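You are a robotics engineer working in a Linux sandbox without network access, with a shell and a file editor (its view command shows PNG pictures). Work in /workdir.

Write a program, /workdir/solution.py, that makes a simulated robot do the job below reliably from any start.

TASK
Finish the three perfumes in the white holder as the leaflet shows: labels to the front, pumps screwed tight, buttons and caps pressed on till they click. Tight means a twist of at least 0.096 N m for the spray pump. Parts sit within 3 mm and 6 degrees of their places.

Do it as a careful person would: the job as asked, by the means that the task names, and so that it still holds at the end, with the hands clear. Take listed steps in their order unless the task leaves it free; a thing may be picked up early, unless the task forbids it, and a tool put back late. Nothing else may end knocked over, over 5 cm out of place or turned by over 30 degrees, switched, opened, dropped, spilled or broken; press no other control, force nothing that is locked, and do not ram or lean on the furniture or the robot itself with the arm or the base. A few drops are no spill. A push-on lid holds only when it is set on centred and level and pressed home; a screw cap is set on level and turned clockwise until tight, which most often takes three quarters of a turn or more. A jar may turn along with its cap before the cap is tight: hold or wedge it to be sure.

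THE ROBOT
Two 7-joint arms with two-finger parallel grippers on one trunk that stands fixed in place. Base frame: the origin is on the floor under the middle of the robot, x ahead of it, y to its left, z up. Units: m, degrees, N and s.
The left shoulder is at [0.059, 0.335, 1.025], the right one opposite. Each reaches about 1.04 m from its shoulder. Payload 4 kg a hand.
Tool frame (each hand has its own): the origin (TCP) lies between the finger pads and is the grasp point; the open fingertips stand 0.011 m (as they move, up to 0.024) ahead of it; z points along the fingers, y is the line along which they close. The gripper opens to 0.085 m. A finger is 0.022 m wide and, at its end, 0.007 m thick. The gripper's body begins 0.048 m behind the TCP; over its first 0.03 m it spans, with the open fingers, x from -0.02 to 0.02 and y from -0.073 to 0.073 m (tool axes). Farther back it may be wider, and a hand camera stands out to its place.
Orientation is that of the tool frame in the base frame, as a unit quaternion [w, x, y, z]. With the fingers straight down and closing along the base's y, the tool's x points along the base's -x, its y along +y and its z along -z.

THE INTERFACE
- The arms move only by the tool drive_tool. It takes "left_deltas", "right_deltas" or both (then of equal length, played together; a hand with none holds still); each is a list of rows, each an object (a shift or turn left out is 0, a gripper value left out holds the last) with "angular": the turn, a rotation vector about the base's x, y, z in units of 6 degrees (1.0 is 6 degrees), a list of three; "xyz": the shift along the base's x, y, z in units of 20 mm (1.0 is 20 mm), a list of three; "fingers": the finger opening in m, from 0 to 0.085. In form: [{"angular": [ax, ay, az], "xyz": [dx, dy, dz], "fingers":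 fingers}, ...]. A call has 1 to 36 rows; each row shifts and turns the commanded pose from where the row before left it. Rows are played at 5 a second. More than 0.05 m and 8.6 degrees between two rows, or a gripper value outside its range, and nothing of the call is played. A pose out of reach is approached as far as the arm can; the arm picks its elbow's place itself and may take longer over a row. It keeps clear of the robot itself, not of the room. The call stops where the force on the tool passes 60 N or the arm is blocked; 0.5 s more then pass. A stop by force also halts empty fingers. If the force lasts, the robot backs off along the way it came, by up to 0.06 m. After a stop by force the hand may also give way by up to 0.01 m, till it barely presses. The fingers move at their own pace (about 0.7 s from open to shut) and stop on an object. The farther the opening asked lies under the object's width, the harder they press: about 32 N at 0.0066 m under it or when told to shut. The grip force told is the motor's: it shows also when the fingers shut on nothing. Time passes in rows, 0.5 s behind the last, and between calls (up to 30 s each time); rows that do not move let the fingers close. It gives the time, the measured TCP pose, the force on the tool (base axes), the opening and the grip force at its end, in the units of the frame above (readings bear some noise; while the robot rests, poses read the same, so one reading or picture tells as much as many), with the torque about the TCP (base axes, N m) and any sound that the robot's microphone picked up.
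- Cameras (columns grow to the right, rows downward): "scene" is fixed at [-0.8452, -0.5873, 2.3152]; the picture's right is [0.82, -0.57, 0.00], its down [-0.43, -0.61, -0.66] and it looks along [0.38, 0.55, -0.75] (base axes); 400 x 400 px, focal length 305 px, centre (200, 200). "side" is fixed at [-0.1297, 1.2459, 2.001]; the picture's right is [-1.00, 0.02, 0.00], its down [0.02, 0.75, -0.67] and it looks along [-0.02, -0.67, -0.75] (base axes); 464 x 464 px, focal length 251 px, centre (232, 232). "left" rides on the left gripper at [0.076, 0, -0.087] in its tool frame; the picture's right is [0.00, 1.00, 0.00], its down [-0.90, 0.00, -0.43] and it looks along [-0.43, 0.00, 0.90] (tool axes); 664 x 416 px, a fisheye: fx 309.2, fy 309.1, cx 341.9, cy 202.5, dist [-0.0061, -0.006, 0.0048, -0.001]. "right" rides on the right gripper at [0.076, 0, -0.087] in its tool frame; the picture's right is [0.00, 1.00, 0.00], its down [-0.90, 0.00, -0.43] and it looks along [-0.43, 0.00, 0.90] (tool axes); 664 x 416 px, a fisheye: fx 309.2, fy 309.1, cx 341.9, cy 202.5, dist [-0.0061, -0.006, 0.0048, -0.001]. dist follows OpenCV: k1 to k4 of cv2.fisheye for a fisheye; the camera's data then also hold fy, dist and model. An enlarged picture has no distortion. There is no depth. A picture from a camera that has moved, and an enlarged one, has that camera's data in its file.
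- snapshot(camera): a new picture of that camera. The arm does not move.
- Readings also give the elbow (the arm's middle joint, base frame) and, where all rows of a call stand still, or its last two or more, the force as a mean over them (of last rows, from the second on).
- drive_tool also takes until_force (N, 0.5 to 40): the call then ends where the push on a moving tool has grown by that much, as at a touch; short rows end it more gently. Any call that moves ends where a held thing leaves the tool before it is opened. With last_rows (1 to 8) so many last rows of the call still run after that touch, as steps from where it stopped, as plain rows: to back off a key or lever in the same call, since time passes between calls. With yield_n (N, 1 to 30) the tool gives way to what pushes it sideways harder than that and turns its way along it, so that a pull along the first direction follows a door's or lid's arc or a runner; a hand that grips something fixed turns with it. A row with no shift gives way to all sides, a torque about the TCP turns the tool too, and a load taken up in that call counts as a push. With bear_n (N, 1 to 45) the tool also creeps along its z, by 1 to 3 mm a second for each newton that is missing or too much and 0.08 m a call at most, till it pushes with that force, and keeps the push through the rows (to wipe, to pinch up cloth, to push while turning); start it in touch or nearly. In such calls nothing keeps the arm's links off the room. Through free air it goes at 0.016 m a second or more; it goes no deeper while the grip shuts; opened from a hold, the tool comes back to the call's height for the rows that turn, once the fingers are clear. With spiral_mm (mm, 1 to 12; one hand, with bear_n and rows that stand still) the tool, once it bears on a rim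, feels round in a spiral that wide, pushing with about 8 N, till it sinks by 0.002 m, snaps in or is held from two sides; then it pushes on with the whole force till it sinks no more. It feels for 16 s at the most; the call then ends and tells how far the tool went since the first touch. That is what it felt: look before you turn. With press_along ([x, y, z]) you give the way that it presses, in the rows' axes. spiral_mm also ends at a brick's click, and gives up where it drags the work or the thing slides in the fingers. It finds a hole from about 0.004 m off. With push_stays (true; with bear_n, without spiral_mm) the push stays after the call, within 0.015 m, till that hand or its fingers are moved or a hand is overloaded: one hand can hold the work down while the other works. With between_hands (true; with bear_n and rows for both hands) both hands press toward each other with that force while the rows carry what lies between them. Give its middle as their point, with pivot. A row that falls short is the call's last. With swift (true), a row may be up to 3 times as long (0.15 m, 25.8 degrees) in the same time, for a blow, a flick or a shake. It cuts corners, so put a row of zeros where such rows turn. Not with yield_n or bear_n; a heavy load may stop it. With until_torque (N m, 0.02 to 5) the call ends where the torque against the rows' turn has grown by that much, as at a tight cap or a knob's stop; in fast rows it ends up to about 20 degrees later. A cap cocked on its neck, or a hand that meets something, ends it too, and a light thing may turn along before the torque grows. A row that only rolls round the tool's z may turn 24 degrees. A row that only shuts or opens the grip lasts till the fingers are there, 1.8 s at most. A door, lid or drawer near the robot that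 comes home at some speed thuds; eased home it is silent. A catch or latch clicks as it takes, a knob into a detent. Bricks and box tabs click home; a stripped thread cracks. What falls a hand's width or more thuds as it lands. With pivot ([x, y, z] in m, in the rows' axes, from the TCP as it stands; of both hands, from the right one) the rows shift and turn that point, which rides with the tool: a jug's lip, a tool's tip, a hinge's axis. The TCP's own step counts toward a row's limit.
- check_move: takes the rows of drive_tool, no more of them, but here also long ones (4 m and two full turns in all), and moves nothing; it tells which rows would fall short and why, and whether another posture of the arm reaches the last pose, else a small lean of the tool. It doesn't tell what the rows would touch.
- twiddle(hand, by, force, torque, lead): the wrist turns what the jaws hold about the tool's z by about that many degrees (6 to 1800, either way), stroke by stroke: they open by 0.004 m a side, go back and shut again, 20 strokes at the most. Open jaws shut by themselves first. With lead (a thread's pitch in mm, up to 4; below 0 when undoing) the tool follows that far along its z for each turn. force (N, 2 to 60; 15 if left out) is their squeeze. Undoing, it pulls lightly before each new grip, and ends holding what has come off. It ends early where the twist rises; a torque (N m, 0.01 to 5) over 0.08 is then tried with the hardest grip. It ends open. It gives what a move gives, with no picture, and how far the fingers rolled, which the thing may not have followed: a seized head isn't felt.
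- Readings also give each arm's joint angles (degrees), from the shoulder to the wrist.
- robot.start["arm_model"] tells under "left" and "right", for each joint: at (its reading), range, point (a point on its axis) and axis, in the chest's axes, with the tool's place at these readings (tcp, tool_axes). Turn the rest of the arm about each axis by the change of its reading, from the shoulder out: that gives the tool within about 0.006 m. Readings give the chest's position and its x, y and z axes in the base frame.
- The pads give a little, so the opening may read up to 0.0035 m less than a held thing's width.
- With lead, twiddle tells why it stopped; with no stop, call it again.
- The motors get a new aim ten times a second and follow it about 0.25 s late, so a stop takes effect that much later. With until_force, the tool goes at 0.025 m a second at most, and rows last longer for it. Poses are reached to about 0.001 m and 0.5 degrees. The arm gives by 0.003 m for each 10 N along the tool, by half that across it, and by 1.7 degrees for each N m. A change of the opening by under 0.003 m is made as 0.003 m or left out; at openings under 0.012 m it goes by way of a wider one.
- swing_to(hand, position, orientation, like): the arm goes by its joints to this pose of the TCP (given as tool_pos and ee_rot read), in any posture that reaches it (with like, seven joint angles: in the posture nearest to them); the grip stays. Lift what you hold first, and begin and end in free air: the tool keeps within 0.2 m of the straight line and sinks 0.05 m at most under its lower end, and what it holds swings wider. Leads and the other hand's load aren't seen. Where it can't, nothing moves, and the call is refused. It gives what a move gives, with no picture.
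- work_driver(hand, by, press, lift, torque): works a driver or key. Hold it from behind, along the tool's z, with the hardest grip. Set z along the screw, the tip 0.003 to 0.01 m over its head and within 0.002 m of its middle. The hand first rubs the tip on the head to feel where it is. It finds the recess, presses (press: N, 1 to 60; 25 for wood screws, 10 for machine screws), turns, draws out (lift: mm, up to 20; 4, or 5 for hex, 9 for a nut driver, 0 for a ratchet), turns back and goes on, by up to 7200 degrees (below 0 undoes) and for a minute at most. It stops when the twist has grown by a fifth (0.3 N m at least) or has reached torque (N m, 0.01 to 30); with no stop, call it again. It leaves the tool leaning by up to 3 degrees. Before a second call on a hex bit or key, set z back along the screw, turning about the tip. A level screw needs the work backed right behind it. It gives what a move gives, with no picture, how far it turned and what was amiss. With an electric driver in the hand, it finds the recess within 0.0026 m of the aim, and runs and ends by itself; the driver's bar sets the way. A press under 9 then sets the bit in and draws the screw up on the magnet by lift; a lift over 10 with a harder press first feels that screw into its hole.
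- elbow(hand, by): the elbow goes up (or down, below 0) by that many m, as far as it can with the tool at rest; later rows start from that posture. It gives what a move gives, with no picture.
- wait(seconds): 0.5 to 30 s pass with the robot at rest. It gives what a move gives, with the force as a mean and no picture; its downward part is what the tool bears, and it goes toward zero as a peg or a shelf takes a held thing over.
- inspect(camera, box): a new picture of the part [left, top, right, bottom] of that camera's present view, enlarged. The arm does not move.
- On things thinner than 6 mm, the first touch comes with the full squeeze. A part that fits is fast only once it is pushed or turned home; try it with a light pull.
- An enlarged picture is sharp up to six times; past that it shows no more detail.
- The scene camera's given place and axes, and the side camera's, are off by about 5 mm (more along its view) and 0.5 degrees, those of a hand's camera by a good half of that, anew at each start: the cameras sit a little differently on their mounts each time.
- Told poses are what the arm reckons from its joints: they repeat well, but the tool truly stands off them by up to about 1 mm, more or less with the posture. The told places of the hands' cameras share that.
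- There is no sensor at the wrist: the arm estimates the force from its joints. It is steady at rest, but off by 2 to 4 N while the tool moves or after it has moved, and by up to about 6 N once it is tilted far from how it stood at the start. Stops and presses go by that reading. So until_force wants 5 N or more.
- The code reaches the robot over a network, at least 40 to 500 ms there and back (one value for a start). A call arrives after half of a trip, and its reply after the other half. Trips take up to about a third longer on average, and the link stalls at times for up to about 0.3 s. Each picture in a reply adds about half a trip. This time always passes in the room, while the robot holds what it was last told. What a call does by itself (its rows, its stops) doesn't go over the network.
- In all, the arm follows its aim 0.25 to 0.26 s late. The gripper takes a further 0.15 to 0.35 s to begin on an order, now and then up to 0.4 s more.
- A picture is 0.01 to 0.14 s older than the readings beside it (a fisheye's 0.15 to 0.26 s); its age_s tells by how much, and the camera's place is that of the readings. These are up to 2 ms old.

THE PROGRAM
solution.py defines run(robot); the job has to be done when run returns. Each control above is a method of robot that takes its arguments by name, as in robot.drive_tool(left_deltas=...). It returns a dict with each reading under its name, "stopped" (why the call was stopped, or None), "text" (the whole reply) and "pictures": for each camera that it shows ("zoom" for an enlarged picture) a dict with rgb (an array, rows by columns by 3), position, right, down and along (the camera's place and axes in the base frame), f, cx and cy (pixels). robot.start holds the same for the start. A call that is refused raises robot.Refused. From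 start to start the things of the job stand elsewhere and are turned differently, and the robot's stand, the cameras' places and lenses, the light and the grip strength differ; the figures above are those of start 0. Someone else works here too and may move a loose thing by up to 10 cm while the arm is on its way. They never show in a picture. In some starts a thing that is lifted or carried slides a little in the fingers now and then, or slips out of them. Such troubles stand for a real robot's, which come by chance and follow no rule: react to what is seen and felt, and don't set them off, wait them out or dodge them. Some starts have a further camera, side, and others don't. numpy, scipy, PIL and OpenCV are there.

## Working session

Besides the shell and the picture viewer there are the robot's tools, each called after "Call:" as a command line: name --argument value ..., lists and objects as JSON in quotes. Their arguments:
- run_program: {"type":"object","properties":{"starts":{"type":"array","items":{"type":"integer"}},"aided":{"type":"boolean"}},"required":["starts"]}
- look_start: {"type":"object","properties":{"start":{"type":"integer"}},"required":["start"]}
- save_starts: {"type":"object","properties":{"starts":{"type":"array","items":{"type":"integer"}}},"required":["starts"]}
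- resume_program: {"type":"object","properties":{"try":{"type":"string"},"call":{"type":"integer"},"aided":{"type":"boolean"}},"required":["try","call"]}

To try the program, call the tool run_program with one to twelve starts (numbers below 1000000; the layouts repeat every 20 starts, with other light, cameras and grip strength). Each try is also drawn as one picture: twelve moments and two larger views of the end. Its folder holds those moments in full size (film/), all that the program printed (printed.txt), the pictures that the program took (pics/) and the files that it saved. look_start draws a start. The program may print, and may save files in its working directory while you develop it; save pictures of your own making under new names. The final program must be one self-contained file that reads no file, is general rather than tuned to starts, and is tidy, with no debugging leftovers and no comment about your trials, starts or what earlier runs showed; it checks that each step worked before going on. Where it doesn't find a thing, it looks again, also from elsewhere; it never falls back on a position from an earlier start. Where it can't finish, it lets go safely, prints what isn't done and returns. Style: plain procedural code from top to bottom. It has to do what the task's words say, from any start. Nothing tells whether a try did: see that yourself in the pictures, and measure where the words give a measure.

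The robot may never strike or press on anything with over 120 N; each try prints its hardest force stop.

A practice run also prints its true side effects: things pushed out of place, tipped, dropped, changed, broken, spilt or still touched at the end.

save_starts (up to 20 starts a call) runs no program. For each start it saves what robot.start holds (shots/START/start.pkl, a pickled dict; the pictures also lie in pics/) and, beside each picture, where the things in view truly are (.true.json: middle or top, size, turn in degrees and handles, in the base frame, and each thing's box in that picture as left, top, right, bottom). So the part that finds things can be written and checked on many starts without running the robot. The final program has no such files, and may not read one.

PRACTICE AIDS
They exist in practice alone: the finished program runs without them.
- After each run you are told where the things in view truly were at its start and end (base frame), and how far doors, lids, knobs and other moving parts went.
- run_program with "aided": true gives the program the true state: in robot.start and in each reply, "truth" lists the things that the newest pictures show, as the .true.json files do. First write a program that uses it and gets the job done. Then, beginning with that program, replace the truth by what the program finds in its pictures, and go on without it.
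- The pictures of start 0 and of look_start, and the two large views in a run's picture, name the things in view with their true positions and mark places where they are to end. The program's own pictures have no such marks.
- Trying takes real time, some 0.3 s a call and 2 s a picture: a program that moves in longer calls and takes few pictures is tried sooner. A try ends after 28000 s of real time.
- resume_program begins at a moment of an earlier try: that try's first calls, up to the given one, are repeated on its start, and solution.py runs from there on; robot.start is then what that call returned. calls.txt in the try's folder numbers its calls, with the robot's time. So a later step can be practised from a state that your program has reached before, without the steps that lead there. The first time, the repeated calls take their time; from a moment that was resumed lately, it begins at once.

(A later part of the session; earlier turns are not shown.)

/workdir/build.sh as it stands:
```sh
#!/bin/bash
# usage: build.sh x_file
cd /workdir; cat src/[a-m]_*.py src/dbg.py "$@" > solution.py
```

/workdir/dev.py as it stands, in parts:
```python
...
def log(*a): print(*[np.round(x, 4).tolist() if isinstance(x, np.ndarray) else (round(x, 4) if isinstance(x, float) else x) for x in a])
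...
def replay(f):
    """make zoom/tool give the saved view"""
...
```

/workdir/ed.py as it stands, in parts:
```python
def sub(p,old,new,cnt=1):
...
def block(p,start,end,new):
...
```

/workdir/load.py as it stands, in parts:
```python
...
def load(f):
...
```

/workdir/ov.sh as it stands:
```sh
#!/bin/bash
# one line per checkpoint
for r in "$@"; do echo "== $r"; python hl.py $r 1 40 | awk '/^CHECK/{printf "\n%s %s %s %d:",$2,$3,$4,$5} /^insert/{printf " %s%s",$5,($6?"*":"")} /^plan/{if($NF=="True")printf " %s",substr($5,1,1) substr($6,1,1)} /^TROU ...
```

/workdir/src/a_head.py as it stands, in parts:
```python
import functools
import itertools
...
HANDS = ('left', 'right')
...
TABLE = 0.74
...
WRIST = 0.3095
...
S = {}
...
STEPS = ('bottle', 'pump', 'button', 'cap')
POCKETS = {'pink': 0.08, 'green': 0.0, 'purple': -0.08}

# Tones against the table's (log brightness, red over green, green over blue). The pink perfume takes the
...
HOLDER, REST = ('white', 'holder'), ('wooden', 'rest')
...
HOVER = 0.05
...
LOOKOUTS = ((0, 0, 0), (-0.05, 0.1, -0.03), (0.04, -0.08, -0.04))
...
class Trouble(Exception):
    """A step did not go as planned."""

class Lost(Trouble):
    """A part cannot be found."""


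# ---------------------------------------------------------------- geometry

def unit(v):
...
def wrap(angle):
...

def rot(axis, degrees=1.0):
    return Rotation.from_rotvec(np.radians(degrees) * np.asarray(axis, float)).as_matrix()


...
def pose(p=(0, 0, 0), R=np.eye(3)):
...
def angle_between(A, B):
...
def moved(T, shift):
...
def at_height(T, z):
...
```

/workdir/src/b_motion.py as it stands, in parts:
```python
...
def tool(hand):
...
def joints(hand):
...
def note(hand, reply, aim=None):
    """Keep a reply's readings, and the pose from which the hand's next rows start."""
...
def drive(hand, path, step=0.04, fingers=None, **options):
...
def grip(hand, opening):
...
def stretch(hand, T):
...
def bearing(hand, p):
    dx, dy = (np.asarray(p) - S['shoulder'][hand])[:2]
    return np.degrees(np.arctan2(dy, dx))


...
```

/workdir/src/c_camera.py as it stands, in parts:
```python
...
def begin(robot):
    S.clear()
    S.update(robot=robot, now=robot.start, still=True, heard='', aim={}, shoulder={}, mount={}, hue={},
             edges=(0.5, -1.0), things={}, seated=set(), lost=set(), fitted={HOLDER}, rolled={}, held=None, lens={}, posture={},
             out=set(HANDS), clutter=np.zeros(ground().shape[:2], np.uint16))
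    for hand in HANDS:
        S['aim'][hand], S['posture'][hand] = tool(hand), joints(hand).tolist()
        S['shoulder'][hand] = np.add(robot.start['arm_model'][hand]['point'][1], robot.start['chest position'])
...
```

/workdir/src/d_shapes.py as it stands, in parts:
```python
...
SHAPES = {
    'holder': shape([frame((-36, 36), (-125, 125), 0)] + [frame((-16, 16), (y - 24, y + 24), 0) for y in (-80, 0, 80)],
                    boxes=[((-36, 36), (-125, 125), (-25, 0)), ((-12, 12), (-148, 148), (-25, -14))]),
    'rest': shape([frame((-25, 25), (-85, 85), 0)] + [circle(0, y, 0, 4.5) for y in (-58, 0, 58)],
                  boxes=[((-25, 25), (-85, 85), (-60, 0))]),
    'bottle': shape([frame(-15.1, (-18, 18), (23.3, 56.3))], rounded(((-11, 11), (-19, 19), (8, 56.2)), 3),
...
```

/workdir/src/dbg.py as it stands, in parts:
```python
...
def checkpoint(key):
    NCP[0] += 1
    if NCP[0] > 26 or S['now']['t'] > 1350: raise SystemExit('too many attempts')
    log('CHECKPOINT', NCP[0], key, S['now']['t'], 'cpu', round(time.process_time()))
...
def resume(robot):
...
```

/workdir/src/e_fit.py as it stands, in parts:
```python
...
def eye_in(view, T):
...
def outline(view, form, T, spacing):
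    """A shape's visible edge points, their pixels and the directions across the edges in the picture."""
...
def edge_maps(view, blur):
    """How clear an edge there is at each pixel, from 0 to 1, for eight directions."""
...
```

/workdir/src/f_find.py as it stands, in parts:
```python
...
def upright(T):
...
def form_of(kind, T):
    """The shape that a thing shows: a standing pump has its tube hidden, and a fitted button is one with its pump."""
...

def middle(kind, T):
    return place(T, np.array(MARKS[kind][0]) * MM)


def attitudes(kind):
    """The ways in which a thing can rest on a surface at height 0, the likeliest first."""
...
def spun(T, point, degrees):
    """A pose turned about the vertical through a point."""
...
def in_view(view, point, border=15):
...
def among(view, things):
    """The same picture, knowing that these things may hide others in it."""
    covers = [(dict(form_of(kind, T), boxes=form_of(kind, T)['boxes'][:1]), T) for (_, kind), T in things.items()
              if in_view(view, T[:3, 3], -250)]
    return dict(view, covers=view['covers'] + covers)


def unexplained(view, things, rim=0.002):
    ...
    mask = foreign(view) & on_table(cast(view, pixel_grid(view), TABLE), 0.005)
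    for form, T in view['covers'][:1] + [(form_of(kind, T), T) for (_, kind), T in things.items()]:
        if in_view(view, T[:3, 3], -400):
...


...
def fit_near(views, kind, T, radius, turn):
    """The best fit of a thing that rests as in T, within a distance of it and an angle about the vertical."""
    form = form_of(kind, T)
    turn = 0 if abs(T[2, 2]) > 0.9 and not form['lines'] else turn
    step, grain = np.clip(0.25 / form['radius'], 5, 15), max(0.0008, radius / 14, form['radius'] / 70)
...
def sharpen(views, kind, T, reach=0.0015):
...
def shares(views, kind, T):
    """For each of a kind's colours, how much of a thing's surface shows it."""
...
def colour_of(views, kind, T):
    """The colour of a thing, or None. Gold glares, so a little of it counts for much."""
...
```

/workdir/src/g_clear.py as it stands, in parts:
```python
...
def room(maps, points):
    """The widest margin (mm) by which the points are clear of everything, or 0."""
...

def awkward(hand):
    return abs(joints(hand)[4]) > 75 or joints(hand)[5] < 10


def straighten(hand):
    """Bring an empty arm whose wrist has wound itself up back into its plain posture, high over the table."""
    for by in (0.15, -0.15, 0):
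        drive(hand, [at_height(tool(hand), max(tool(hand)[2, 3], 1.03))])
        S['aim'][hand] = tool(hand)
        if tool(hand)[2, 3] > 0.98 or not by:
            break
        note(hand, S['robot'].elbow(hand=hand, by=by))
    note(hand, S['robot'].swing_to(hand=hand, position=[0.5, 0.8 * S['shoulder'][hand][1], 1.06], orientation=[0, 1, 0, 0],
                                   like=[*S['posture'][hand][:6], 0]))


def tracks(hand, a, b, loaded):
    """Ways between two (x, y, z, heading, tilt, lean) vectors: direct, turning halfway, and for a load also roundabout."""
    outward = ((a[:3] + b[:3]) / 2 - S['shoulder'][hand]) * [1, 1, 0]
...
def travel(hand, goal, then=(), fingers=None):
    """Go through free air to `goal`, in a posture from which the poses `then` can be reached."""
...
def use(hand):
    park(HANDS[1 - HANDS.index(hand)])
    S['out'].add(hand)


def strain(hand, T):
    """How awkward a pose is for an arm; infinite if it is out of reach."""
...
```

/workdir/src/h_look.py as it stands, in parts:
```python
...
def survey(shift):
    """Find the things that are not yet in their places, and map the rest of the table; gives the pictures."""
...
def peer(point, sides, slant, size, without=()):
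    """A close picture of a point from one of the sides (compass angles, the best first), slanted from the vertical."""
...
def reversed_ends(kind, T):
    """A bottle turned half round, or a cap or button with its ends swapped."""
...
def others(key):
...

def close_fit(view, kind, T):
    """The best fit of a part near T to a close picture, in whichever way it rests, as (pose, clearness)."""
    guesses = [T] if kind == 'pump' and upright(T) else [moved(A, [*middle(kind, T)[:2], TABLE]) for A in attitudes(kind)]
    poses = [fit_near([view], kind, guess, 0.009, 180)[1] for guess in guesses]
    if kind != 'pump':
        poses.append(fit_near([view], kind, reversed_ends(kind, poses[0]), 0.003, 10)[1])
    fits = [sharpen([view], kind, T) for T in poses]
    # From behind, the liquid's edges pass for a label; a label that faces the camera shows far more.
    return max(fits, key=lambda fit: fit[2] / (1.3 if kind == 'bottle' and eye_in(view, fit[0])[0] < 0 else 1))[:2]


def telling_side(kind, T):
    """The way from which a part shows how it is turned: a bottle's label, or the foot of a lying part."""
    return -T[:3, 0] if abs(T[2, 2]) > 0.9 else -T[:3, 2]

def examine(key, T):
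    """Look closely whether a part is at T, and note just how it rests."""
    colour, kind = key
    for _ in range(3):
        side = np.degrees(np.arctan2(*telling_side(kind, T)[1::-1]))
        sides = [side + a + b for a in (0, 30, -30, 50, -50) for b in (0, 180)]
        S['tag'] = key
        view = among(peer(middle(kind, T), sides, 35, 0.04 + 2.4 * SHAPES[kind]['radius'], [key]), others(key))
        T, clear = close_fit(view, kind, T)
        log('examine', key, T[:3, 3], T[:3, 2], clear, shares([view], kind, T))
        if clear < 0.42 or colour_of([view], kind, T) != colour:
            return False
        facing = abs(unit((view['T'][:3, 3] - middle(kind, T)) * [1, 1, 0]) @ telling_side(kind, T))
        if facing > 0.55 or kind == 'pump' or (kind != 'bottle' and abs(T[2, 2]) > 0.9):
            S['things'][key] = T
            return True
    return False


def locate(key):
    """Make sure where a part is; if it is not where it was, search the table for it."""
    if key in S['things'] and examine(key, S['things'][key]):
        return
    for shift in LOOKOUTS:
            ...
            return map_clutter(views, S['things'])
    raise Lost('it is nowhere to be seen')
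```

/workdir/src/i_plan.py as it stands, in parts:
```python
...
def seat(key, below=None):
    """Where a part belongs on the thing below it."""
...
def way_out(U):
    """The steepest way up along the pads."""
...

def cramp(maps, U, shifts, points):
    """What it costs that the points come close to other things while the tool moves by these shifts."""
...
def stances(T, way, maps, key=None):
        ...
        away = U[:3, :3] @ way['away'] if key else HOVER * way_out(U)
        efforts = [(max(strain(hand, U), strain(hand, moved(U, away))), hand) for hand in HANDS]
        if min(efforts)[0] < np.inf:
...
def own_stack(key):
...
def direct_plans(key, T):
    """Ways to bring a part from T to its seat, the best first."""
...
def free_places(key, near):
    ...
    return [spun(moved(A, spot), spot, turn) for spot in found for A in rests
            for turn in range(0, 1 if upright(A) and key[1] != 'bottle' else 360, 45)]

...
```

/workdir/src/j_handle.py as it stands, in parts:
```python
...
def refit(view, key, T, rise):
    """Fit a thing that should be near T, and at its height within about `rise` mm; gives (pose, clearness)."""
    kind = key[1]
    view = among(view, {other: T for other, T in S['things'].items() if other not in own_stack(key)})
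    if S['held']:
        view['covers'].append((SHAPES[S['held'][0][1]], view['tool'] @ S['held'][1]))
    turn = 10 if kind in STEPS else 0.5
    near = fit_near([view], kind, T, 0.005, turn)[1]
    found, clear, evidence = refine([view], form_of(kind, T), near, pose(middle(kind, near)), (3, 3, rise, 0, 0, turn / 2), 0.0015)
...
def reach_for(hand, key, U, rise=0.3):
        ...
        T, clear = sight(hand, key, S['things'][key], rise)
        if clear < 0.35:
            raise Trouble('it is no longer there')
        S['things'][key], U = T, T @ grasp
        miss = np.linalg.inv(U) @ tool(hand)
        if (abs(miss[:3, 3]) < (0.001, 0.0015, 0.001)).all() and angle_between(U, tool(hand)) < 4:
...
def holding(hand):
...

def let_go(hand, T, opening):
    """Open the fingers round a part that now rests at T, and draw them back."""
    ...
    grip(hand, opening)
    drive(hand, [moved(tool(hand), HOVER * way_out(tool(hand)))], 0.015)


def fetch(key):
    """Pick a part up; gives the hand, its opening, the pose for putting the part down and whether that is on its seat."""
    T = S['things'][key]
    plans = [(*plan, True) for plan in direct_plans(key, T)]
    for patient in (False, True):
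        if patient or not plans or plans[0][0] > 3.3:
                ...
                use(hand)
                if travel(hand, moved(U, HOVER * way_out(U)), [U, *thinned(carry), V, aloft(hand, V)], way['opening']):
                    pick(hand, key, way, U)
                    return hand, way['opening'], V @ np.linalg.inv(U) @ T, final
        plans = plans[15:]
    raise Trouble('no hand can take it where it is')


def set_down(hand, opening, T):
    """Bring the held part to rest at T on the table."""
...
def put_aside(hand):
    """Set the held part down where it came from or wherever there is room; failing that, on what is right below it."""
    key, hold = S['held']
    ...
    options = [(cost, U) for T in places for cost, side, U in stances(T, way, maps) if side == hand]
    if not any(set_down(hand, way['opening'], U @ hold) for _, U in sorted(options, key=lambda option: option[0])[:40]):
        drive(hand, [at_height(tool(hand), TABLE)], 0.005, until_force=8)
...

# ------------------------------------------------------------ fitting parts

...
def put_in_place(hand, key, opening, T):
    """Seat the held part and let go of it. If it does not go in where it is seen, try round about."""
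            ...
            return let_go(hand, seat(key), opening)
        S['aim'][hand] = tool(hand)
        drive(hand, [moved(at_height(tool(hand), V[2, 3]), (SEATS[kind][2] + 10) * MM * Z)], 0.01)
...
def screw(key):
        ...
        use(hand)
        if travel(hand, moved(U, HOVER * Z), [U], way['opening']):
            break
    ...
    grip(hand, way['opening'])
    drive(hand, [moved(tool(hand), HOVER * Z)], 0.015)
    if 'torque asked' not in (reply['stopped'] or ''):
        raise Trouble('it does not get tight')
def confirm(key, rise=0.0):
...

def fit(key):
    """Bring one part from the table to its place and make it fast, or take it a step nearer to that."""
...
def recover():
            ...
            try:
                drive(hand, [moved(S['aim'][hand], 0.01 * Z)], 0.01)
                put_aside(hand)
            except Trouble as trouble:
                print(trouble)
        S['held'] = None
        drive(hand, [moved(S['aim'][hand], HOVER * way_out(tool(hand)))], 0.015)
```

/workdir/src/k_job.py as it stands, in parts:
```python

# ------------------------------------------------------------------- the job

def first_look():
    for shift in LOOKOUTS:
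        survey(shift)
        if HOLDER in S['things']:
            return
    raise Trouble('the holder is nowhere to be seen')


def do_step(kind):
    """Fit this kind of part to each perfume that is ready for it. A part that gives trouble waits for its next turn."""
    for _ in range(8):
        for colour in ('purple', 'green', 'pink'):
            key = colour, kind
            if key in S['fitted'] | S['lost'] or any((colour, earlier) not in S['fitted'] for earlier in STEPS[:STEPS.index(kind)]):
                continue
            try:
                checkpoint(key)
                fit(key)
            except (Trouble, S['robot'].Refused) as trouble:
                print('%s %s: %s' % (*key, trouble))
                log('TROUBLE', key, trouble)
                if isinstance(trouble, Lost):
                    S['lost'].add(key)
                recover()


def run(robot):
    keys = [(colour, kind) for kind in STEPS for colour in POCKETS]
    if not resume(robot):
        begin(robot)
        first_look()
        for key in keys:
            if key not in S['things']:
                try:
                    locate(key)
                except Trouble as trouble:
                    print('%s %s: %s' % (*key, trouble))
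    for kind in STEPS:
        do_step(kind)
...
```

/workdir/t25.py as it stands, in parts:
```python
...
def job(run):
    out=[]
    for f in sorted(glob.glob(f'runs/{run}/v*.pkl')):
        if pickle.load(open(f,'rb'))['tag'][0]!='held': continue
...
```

```bash
cd /workdir && cp -r src src_b4 && python - <<'E'
from ed import *
block('h_look.py','def close_fit(','def telling_side','''def close_fit(view, kind, T):
    """The best fit of a part near T to a close picture, in whichever way it rests, as (pose, clearness)."""
    rests = [T] if kind == 'pump' and upright(T) else [moved(A, [*middle(kind, T)[:2], TABLE]) for A in attitudes(kind)]
    guesses = [spun(A, middle(kind, A), turn) for A in rests for turn in range(0, 1 if looks_round(kind, A) else 360, 90)]
    fits = [sharpen([view], kind, fit_near([view], kind, guess, 0.009, 45)[1]) for guess in guesses]
    if kind != 'pump':
        guess = reversed_ends(kind, max(fits, key=lambda fit: fit[2])[0])
        fits.append(sharpen([view], kind, fit_near([view], kind, guess, 0.003, 10)[1]))
    # From behind, the liquid's edges pass for a label; a label that faces the camera shows far more.
    return max(fits, key=lambda fit: fit[2] / (1.3 if kind == 'bottle' and eye_in(view, fit[0])[0] < 0 else 1))[:2]


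''')
block('h_look.py','def examine(','def locate(','''def examine(key, T):
    """Look closely whether a part is at T, and note just how it rests."""
    colour, kind = key
    unclear = []
    for _ in range(3):
        sides = [azimuth(telling_side(kind, T)) + a + b for a in (0, 30, -30, 50, -50) for b in (0, 180)]
        sides = [side for side in sides if all(abs(wrap(side - other)) > 40 for other in unclear)]
        S['tag'] = key
        view = among(peer(middle(kind, T), sides, 35, 0.04 + 2.4 * SHAPES[kind]['radius'], [key]), others(key))
        T, clear = close_fit(view, kind, T)
        log('examine', key, T[:3, 3], T[:3, 2], clear, shares([view], kind, T))
        if clear < 0.2 or colour_of([view], kind, T) != colour:
            return False
        side = azimuth(view['T'][:3, 3] - middle(kind, T))
        if clear < 0.42:
            unclear.append(side)
        elif kind == 'pump' or looks_round(kind, T) or abs(np.cos(np.radians(side - azimuth(telling_side(kind, T))))) > 0.55:
            S['things'][key] = T
            return True
    return False


''')
sub('f_find.py','''def middle(kind, T):''','''def looks_round(kind, T):
    """Whether a thing looks the same from all sides."""
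    return abs(T[2, 2]) > 0.9 and not SHAPES[kind]['lines']


def middle(kind, T):''')
sub('f_find.py',"turn = 0 if abs(T[2, 2]) > 0.9 and not form['lines'] else turn","turn = 0 if looks_round(kind, T) else turn")
sub('f_find.py','''T) for (_, kind), T in things.items()
              if in_view(view, T[:3, 3], -250)]''','''T) for (_, kind), T in things.items()]''')
sub('a_head.py','''def rot(axis''','''def azimuth(v):
    return np.degrees(np.arctan2(v[1], v[0]))


def rot(axis''')
sub('b_motion.py','''    dx, dy = (np.asarray(p) - S['shoulder'][hand])[:2]
    return np.degrees(np.arctan2(dy, dx))''','''    return azimuth(p - S['shoulder'][hand])''')
sub('i_plan.py',"range(0, 1 if upright(A) and key[1] != 'bottle' else 360, 45)","range(0, 1 if looks_round(key[1], A) else 360, 45)")
E
cat > t28.py <<'E'
# regression of close_fit: old vs new on the examine views of runs
from dev import *
import dev,time,re
src=open('/workdir/src_b4/h_look.py').read(); a=src.index('def close_fit('); b=src.index('def telling_side'); exec(src[a:b].replace('close_fit','old_fit'),dev.__dict__)
run=sys.argv[1]; n=0; t0=t1=0
for f in sorted(glob.glob(f'runs/{run}/v*.pkl')):
    t=pickle.load(open(f,'rb'))['tag']
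    if isinstance(t,str) or t[0] in('sight','held'): continue
    v=replay(f); k=t[1]; w=among(v,others(t))
    T0=S['things'].get(t)
    if T0 is None or np.linalg.norm(middle(k,T0)-v['centre'])>0.002: T0=moved(attitudes(k)[0],[*v['centre'][:2],TABLE])
    if k=='pump' and v['centre'][2]>0.79: T0=pose(v['centre']-0.008*Z)
    edge_maps(w,1.0)
    a=time.time(); A,ca=dev.old_fit(w,k,T0); b=time.time(); B,cb=close_fit(w,k,T0); t0+=b-a; t1+=time.time()-b; n+=1
    d=np.linalg.norm((A-B)[:3,3])
    if d>0.002 or (A[:3,2]@B[:3,2]<0.98) or (k=='bottle' and angle_between(A,B)>5): log(run,f[-7:-4],t,round(d,4),round(ca,2),round(cb,2))
print(run,n,round(t0/n,2),round(t1/n,2))
E
nproc; ls runs | grep -E "^026|^025" | OMP_NUM_THREADS=1 xargs -P 4 -n1 python t28.py 2>&1 | sort | cut -c1-100
```

```text
2
025_start20 7 1.02 1.46
025_start21 12 1.04 1.28
025_start22 18 0.8 0.91
025_start23 12 0.97 1.04
025_start24 17 0.81 0.99
025_start25 095 ('pink', 'cap') 0.0461 0.03 0.03
025_start25 16 0.86 1.03
025_start26 9 0.85 1.04
025_start27 11 0.99 1.23
025_start28 14 0.98 1.1
025_start29 9 0.96 1.18
025_start30 3 1.81 2.77
025_start31 15 0.9 0.95
026_start32 090 ('pink', 'cap') 0.0378 0.22 0.18
026_start32 14 0.85 0.85
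026_start33 059 ('green', 'button') 0.014 0.25 0.49
026_start33 065 ('green', 'button') 0.0154 0.27 0.45
026_start33 066 ('green', 'button') 0.0156 0.25 0.45
026_start33 069 ('green', 'button') 0.0111 0.36 0.32
026_start33 093 ('green', 'cap') 0.0456 0.38 0.71
026_start33 19 0.84 0.77
026_start34 073 ('pink', 'button') 0.0197 0.01 0.01
026_start34 15 0.9 1.02
026_start35 073 ('pink', 'button') 0.016 0.63 0.73
026_start35 14 0.97 1.07
026_start36 12 0.85 0.96
026_start37 14 0.83 0.91
026_start38 14 0.87 0.96
026_start39 16 0.86 0.89
026_start40 19 0.78 0.8
026_start44 13 0.84 1.06
026_start46 19 0.63 0.67
026_start49 089 ('green', 'cap') 0.0413 0.12 0.13
026_start49 15 0.52 0.55
```

```bash
cd /workdir && python - <<'E'
from ed import *
# posture
block('g_clear.py','def awkward(','def tracks(','''def awkward(hand):
    """Whether the arm has swung its shoulder over or wound up its wrist."""
    shoulder, lift, _, _, forearm, wrist, _ = joints(hand)
    return abs(shoulder) > 100 or lift < 0 or abs(forearm) > 75 or wrist < 10


def straighten(hand):
    """Bring an empty arm back into its plain posture, high over the table."""
    for by in (0.15, -0.15, 0):
        drive(hand, [at_height(tool(hand), max(tool(hand)[2, 3], 1.03))])
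        S['aim'][hand] = tool(hand)
        if tool(hand)[2, 3] > 0.98 or not by:
            break
        note(hand, S['robot'].elbow(hand=hand, by=by))
    note(hand, S['robot'].swing_to(hand=hand, position=[0.5, 0.8 * S['shoulder'][hand][1], 1.06], orientation=[0, 1, 0, 0], like=POSTURE))


''')
sub('g_clear.py','''    S['out'].add(hand)
''','''    S['out'].add(hand)
    if joints(hand)[1] < 0 and not S['held']:
        straighten(hand)
''')
sub('a_head.py',"EYE = ","POSTURE = [10, 20, 0, 80, 0, 80, 0]\nEYE = ")
sub('c_camera.py',"S['aim'][hand], S['posture'][hand] = tool(hand), joints(hand).tolist()","S['aim'][hand] = tool(hand)")
sub('c_camera.py'," lens={}, posture={},"," lens={},")
# hover within reach
sub('i_plan.py','''def cramp(maps''','''def over(hand, U):
    """The pose from which the fingers come down on a grasp; where the arm's reach ends, it lies a little nearer."""
    T = moved(U, HOVER * way_out(U))
    return moved(T, -max(0, stretch(hand, T) - 0.72) * unit(T[:3, 3] - WRIST * T[:3, 2] - S['shoulder'][hand]))


def cramp(maps''')
sub('i_plan.py',"strain(hand, moved(U, away)))","strain(hand, moved(U, away * (1 if key else 0.2))))")
sub('j_handle.py','''def let_go(hand, T, opening):''','''def draw_back(hand):
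    U = tool(hand)
    drive(hand, [moved(U, 0.012 * way_out(U)), over(hand, U)], 0.015)


def let_go(hand, T, opening):''')
sub('j_handle.py',"    drive(hand, [moved(tool(hand), HOVER * way_out(tool(hand)))], 0.015)\n","    draw_back(hand)\n")
sub('j_handle.py',"    drive(hand, [moved(tool(hand), HOVER * Z)], 0.015)\n","    draw_back(hand)\n")
sub('j_handle.py',"        drive(hand, [moved(S['aim'][hand], HOVER * way_out(tool(hand)))], 0.015)\n","        draw_back(hand)\n")
sub('j_handle.py',"travel(hand, moved(U, HOVER * way_out(U)), [U","travel(hand, over(hand, U), [U")
sub('j_handle.py',"travel(hand, moved(U, HOVER * Z), [U]","travel(hand, over(hand, U), [U]")
# hidden
sub('j_handle.py','''    """Fit a thing that should be near T, and at its height within about `rise` mm; gives (pose, clearness)."""''','''    """Fit a thing that should be near T, and at its height within about `rise` mm.

    Gives (pose, clearness); the clearness is NaN if other things hide it."""''')
sub('j_handle.py','''    turn = 10 if kind in STEPS else 0.5
''','''    if len(outline(view, form_of(kind, T), T, 0.001)[0]) < 25:
        log('sight', key, 'hidden')
        return T, np.nan
    turn = 10 if kind in STEPS else 0.5
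''')
sub('i_plan.py',"""view = among(view, {other: T for other, T in S['things'].items() if other not in own_stack(key)})""" if False else "def cramp(maps","def cramp(maps")
E
grep -n "among(view, {other" src/j_handle.py; grep -l -E "slipped|left the tool" runs/0[12]*/log.txt | while read f; do echo "$f: $(grep -E 'slipped|left the tool' $f | head -2 | cut -c1-200)"; done; python rp.py 026_start46 2 400 97 2>&1 | tail -1; python t26.py | grep -v "^\[(.left"| cut -c1-220
```

```text
10:    view = among(view, {other: T for other, T in S['things'].items() if other not in own_stack(key)})
runs/015_start1/log.txt:     r 313.4 [0.5279, -0.0291, 0.9501] [-4.0, -0.2, -0.0] err [-158.1, 21.0, 45.0] F [-0.4, -1.1, 0.0] M [0.03, 0.02, -0.1] w 0.0 stopped in row 12 (right hand): the held thing left the tool; the comma
runs/023_start0/log.txt:     l 78.9 [0.611, 0.5989, 0.9093] [106.4, -0.0, -0.2] err [0.5, -2.4, 1.3] F [-0.7, -0.6, -1.5] M [-0.02, 0.04, -0.2] w 0.0364 stopped in row 5 (left hand): the held thing left the tool; the commande
TROUBLE ('purple', 'bottle') a move was stopped: stopped in row 5 (left hand): the held thing left the tool; the commanded pose is now the measured one
runs/024_start1/log.txt:     l 198.5 [0.6516, 0.1053, 0.8355] [8.4, 20.2, -0.2] err [-1.6, 75.5, 0.7] F [1.0, -0.6, -1.0] M [0.11, -0.13, 0.02] w 0.0365 stopped in row 7 (left hand): the held thing left the tool; the commande
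TROUBLE ('green', 'bottle') a move was stopped: stopped in row 7 (left hand): the held thing left the tool; the commanded pose is now the measured one
runs/024_start2/log.txt:     r 720.6 [0.6215, -0.2177, 0.8387] [13.9, 19.8, -0.2] err [-51.7, -220.1, -89.9] F [0.4, -2.1, -0.5] M [0.26, 0.04, 0.19] w 0.012 stopped in row 15 (right hand): the held thing left the tool; the c
TROUBLE ('pink', 'pump') a move was stopped: stopped in row 15 (right hand): the held thing left the tool; the commanded pose is now the measured one
runs/025_start24/log.txt:     r 485.7 [0.7667, -0.3545, 0.7717] [4.3, 5.3, 5.8] err [-0.6, 1.1, 0.4] F [0.8, -0.6, -0.9] M [0.06, 0.06, 0.0] w 0.0 J -4 67 1 42 -8 65 12 ; stopped in row 1 (right hand): the held thing left the 
runs/025_start30/log.txt: TROUBLE ('pink', 'bottle') it slipped out
runs/026_start37/log.txt:     r 974.6 [0.5694, -0.0813, 0.8063] [-58.2, 10.6, -0.1] err [-121.1, -210.8, -108.0] F [0.1, 0.0, 0.5] M [0.03, 0.05, 0.06] w 0.0275 J 62 62 64 80 -48 66 -54 ; stopped in row 9 (right hand): the hel
TROUBLE ('green', 'cap') a move was stopped: stopped in row 9 (right hand): the held thing left the tool; the commanded pose is now the measured one
97 sight ('pink', 'cap') [0.6724, -0.324, 0.7559] [0.2, 0.1, -0.0] 0.7409 57
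026_start35 {'left': array([0.0585, 0.3352, 1.0249]), 'right': array([ 0.0568, -0.3344,  1.0249])} [ 6.84799083e-01 -6.90335316e-04  8.19600370e-01] 48
[(np.float64(1.16), 'left', np.float64(-29.0)), (np.float64(1.16), 'left', np.float64(-14.0)), (np.float64(1.16), 'left', np.float64(-44.0)), (np.float64(1.16), 'left', np.float64(1.0)), (np.float64(1.16), 'left', np.flo
026_start34 {'left': array([0.0607, 0.3353, 1.0249]), 'right': array([ 0.0572, -0.3346,  1.0249])} [6.85030562e-01 2.74395529e-04 8.19454782e-01] 48
[(np.float64(1.08), 'left', np.float64(-31.0)), (np.float64(1.08), 'left', np.float64(-16.0)), (np.float64(1.08), 'left', np.float64(-46.0)), (np.float64(1.09), 'left', np.float64(-1.0)), (np.float64(1.09), 'left', np.fl
026_start33 {'left': array([0.0594, 0.3354, 1.025 ]), 'right': array([ 0.0569, -0.3342,  1.025 ])} [ 0.68540228 -0.0014727   0.81949035] 48
[(np.float64(1.16), 'left', np.float64(-30.0)), (np.float64(1.16), 'left', np.float64(-15.0)), (np.float64(1.17), 'left', np.float64(-45.0)), (np.float64(1.17), 'left', np.float64(-0.0)), (np.float64(1.17), 'left', np.fl
026_start44 {'left': array([0.0618, 0.3352, 1.0249]), 'right': array([ 0.0644, -0.3271,  1.0249])} [ 0.6847681  -0.10076183  0.81937143] 24
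[(np.float64(0.06), 'right', np.float64(15.0)), (np.float64(0.06), 'right', np.float64(30.0)), (np.float64(0.07), 'right', np.float64(0.0)), (np.float64(0.07), 'right', np.float64(45.0)), (np.float64(0.07), 'right', np.f
```

```bash
cd /workdir && python - <<'E'
from ed import *
sub('j_handle.py','''def fetch(key):
    """Pick a part up; gives the hand, its opening, the pose for putting the part down and whether that is on its seat."""
    T = S['things'][key]
    plans = [(*plan, True) for plan in direct_plans(key, T)]
''','''def fetch(key, to_seat):
    """Pick a part up, if a hand can; gives the hand, its opening, the pose for the part and whether that is its seat."""
    T = S['things'][key]
    plans = [(*plan, True) for plan in direct_plans(key, T)] if to_seat else []
''')
sub('j_handle.py',"""        plans = plans[15:]
    raise Trouble('no hand can take it where it is')
""","""        plans = plans[15:]
    return None
""")
sub('j_handle.py',"""        if clear < 0.35:
            raise Trouble('it is no longer there')""","""        if clear < 0.35:
            if key not in S['seated']:
                del S['things'][key]
            raise Trouble('it is no longer there')""")
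sub('j_handle.py','''    """Set the held part down where it came from or wherever there is room; failing that, on what is right below it."""''','''    """Set the held part down where it came from, or wherever there is room."""''')
block('j_handle.py','''    if not any(set_down(hand, way['opening']''','''# ------------------------------------------------------------ fitting parts''','''    drive(hand, [moved(S['aim'][hand], 0.01 * Z)], 0.01)
    any(set_down(hand, way['opening'], U @ hold) for _, U in sorted(options, key=lambda option: option[0])[:40])


''')
block('j_handle.py','def fit(key):',None,'''def bring(key, to_seat):
    """Take a part to its seat, or else to a better place on the table; tells whether a hand could take it."""
    locate(key)
    plan = fetch(key, to_seat)
    if plan:
        hand, opening, T, final = plan
        if final:
            put_in_place(hand, key, opening, T)
        elif not set_down(hand, opening, T):
            raise Trouble('it cannot be set down')
    return bool(plan)


def ready(key):
    return all((key[0], earlier) in S['fitted'] for earlier in STEPS[:STEPS.index(key[1])])


def make_room(key):
    """Take away the nearest loose part that hems this one in."""
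    gaps = {other: np.linalg.norm(middle(other[1], T) - middle(key[1], S['things'][key]))
            for other, T in others(key).items() if other in PARTS and other not in S['seated']}
    if not any(bring(other, other[1] == key[1] and ready(other)) for other in sorted(gaps, key=gaps.get) if gaps[other] < 0.13):
        raise Trouble('no hand can take it where it is')


def fit(key):
    """Bring one part from the table to its place and make it fast, or take it a step nearer to that."""
    if key not in S['seated'] and not bring(key, True):
        make_room(key)
    if key in S['seated']:
        if key[1] == 'pump':
            confirm(key, 0.0035 * (key not in S['rolled']))
            screw(key)
        confirm(key)
        S['fitted'].add(key)
''')
open('/workdir/src/k_job.py','w').write('''

# ------------------------------------------------------------------- the job

def attempt(what, action, *arguments):
    """Run an action; if it goes wrong, say so. Tells whether it went through."""
    try:
        action(*arguments)
    except (Trouble, S['robot'].Refused) as trouble:
        print('%s: %s' % (what, trouble))
        log('TROUBLE', what, trouble)
        return False
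    return True


def free_hands():
    """After a mishap, set down what is held and draw the hands back from the work."""
    for hand in list(S['out']):
        for _ in range(2):
            if S['held'] and holding(hand):
                attempt('setting down', put_aside, hand)
        if S['held'] and holding(hand):
            drive(hand, [at_height(tool(hand), TABLE)], 0.005, until_force=8)
            grip(hand, S['span'] + 0.011)
        S['held'] = None
        draw_back(hand)


def find_holder():
    for shift in LOOKOUTS:
        survey(shift)
        if HOLDER in S['things']:
            return
    raise Trouble('it is nowhere to be seen')


def find_missing():
    """Search for the parts whose place is not known, so that nothing runs into them."""
    for key in PARTS:
        if key not in S['things'] and S['searches'][key] < 2:
            attempt('%s %s' % key, locate, key)


def do_step(kind):
    """Fit this kind of part to each perfume that is ready for it. A part that gives trouble waits for its next turn."""
    for _, key in itertools.product(range(8), PARTS):
        if key[1] == kind and key not in S['fitted'] and ready(key):
            checkpoint(key)
            find_missing()
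            if key in S['things'] and not attempt('%s %s' % key, fit, key):
                free_hands()


def run(robot):
    if not resume(robot):
        begin(robot)
    try:
        if HOLDER in S['things'] or attempt('holder', find_holder):
            for kind in STEPS:
                do_step(kind)
    except Exception as error:
        log('ERROR', __import__('traceback').format_exc())
        print('cannot go on: %r' % error)
        attempt('letting go', free_hands)
    for hand in HANDS:
        attempt('%s hand' % hand, park, hand)
    for colour, kind in PARTS:
        if (colour, kind) not in S['fitted']:
            print('not done: the %s of the %s perfume' % (kind, colour))
''')
sub('a_head.py',"POCKETS = {'pink': 0.08, 'green': 0.0, 'purple': -0.08}\n","POCKETS = {'purple': -0.08, 'green': 0.0, 'pink': 0.08}\nPARTS = [(colour, kind) for kind in STEPS for colour in POCKETS]\n")
sub('a_head.py','''class Lost(Trouble):
    """A part cannot be found."""


''','')
sub('a_head.py',"import functools","import collections\nimport functools")
sub('c_camera.py',"lost=set()","searches=collections.Counter()")
sub('h_look.py',"    raise Lost('it is nowhere to be seen')","    S['searches'][key] += 1\n    raise Trouble('it is nowhere to be seen')")
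sub('dbg.py',"NCP[0] > 26 or S['now']['t'] > 1350","NCP[0] > 30 or S['now']['t'] > 1700")
E
sed -i 's/T:%s",\$0}/T:%s",$0}/; s/\/^plan\//\/plan \//' ov.sh; cat ov.sh | tail -1 | cut -c1-400; grep -n "Lost\|'lost'\|recover" src/[a-m]_*.py; sed -n '/^def put_aside/,/^# ---/p' src/j_handle.py
```

```text
for r in "$@"; do echo "== $r"; python hl.py $r 1 40 | awk '/^CHECK/{printf "\n%s %s %s %d:",$2,$3,$4,$5} /^insert/{printf " %s%s",$5,($6?"*":"")} /plan /{if($NF=="True")printf " %s",substr($5,1,1) substr($6,1,1)} /^TROUBLE/{$1="";$2="";$3="";printf " T:%s",$0}' | tr -d "'(),[]" | cut -c1-210; done
def put_aside(hand):
    """Set the held part down where it came from, or wherever there is room."""
    key, hold = S['held']
    way = dict(G=np.linalg.inv(hold), span=S['span'], opening=round(S['span'] + 0.011, 3), kind=key[1])
    maps = skylines()
    places = free_places(key, tool(hand)[:3, 3]) + ([S['origin']] if S['origin'][2, 3] < TABLE + 0.05 else [])
    options = [(cost, U) for T in places for cost, side, U in stances(T, way, maps) if side == hand]
    drive(hand, [moved(S['aim'][hand], 0.01 * Z)], 0.01)
    any(set_down(hand, way['opening'], U @ hold) for _, U in sorted(options, key=lambda option: option[0])[:40])


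# ------------------------------------------------------------ fitting parts
```

```bash
cd /workdir && sed -i "s/python hl.py \$r 1 40 | awk/python hl.py \$r 1 40 | sed -E 's\/^\\\\[[0-9]+ short\\\\] \/\/' | awk/; s/\/plan \//\/^plan\//" ov.sh && ./ov.sh 026_start44 | head -12 && ./build.sh && python -c "import solution" && python -m pyflakes solution.py 2>&1 | head
```

```text
== 026_start44

1 purple bottle 40: lF
2 green bottle 91: lT 1.7
3 pink bottle 131: lT 3.4
4 purple bottle 173: lT 1.7
5 purple pump 216: rT rT rT rT rT rT rT rT rT rT rT rT rT rT rT rT rT rT rT rT rT rT rT rT rT 2.7 T:   no hand can take it from above
6 green pump 278: rT 2.8 T:   no hand can take it from above
7 pink pump 327: rF
8 purple pump 362: T:   no hand can take it from above
9 green pump 378: T:   no hand can take it from above
10 pink pump 392: rT rT rT rT rT rT rT rT rT rT rT rT rT rT rT rT rT rT rT rT rT rT rF
python3.13: No module named pyflakes
```

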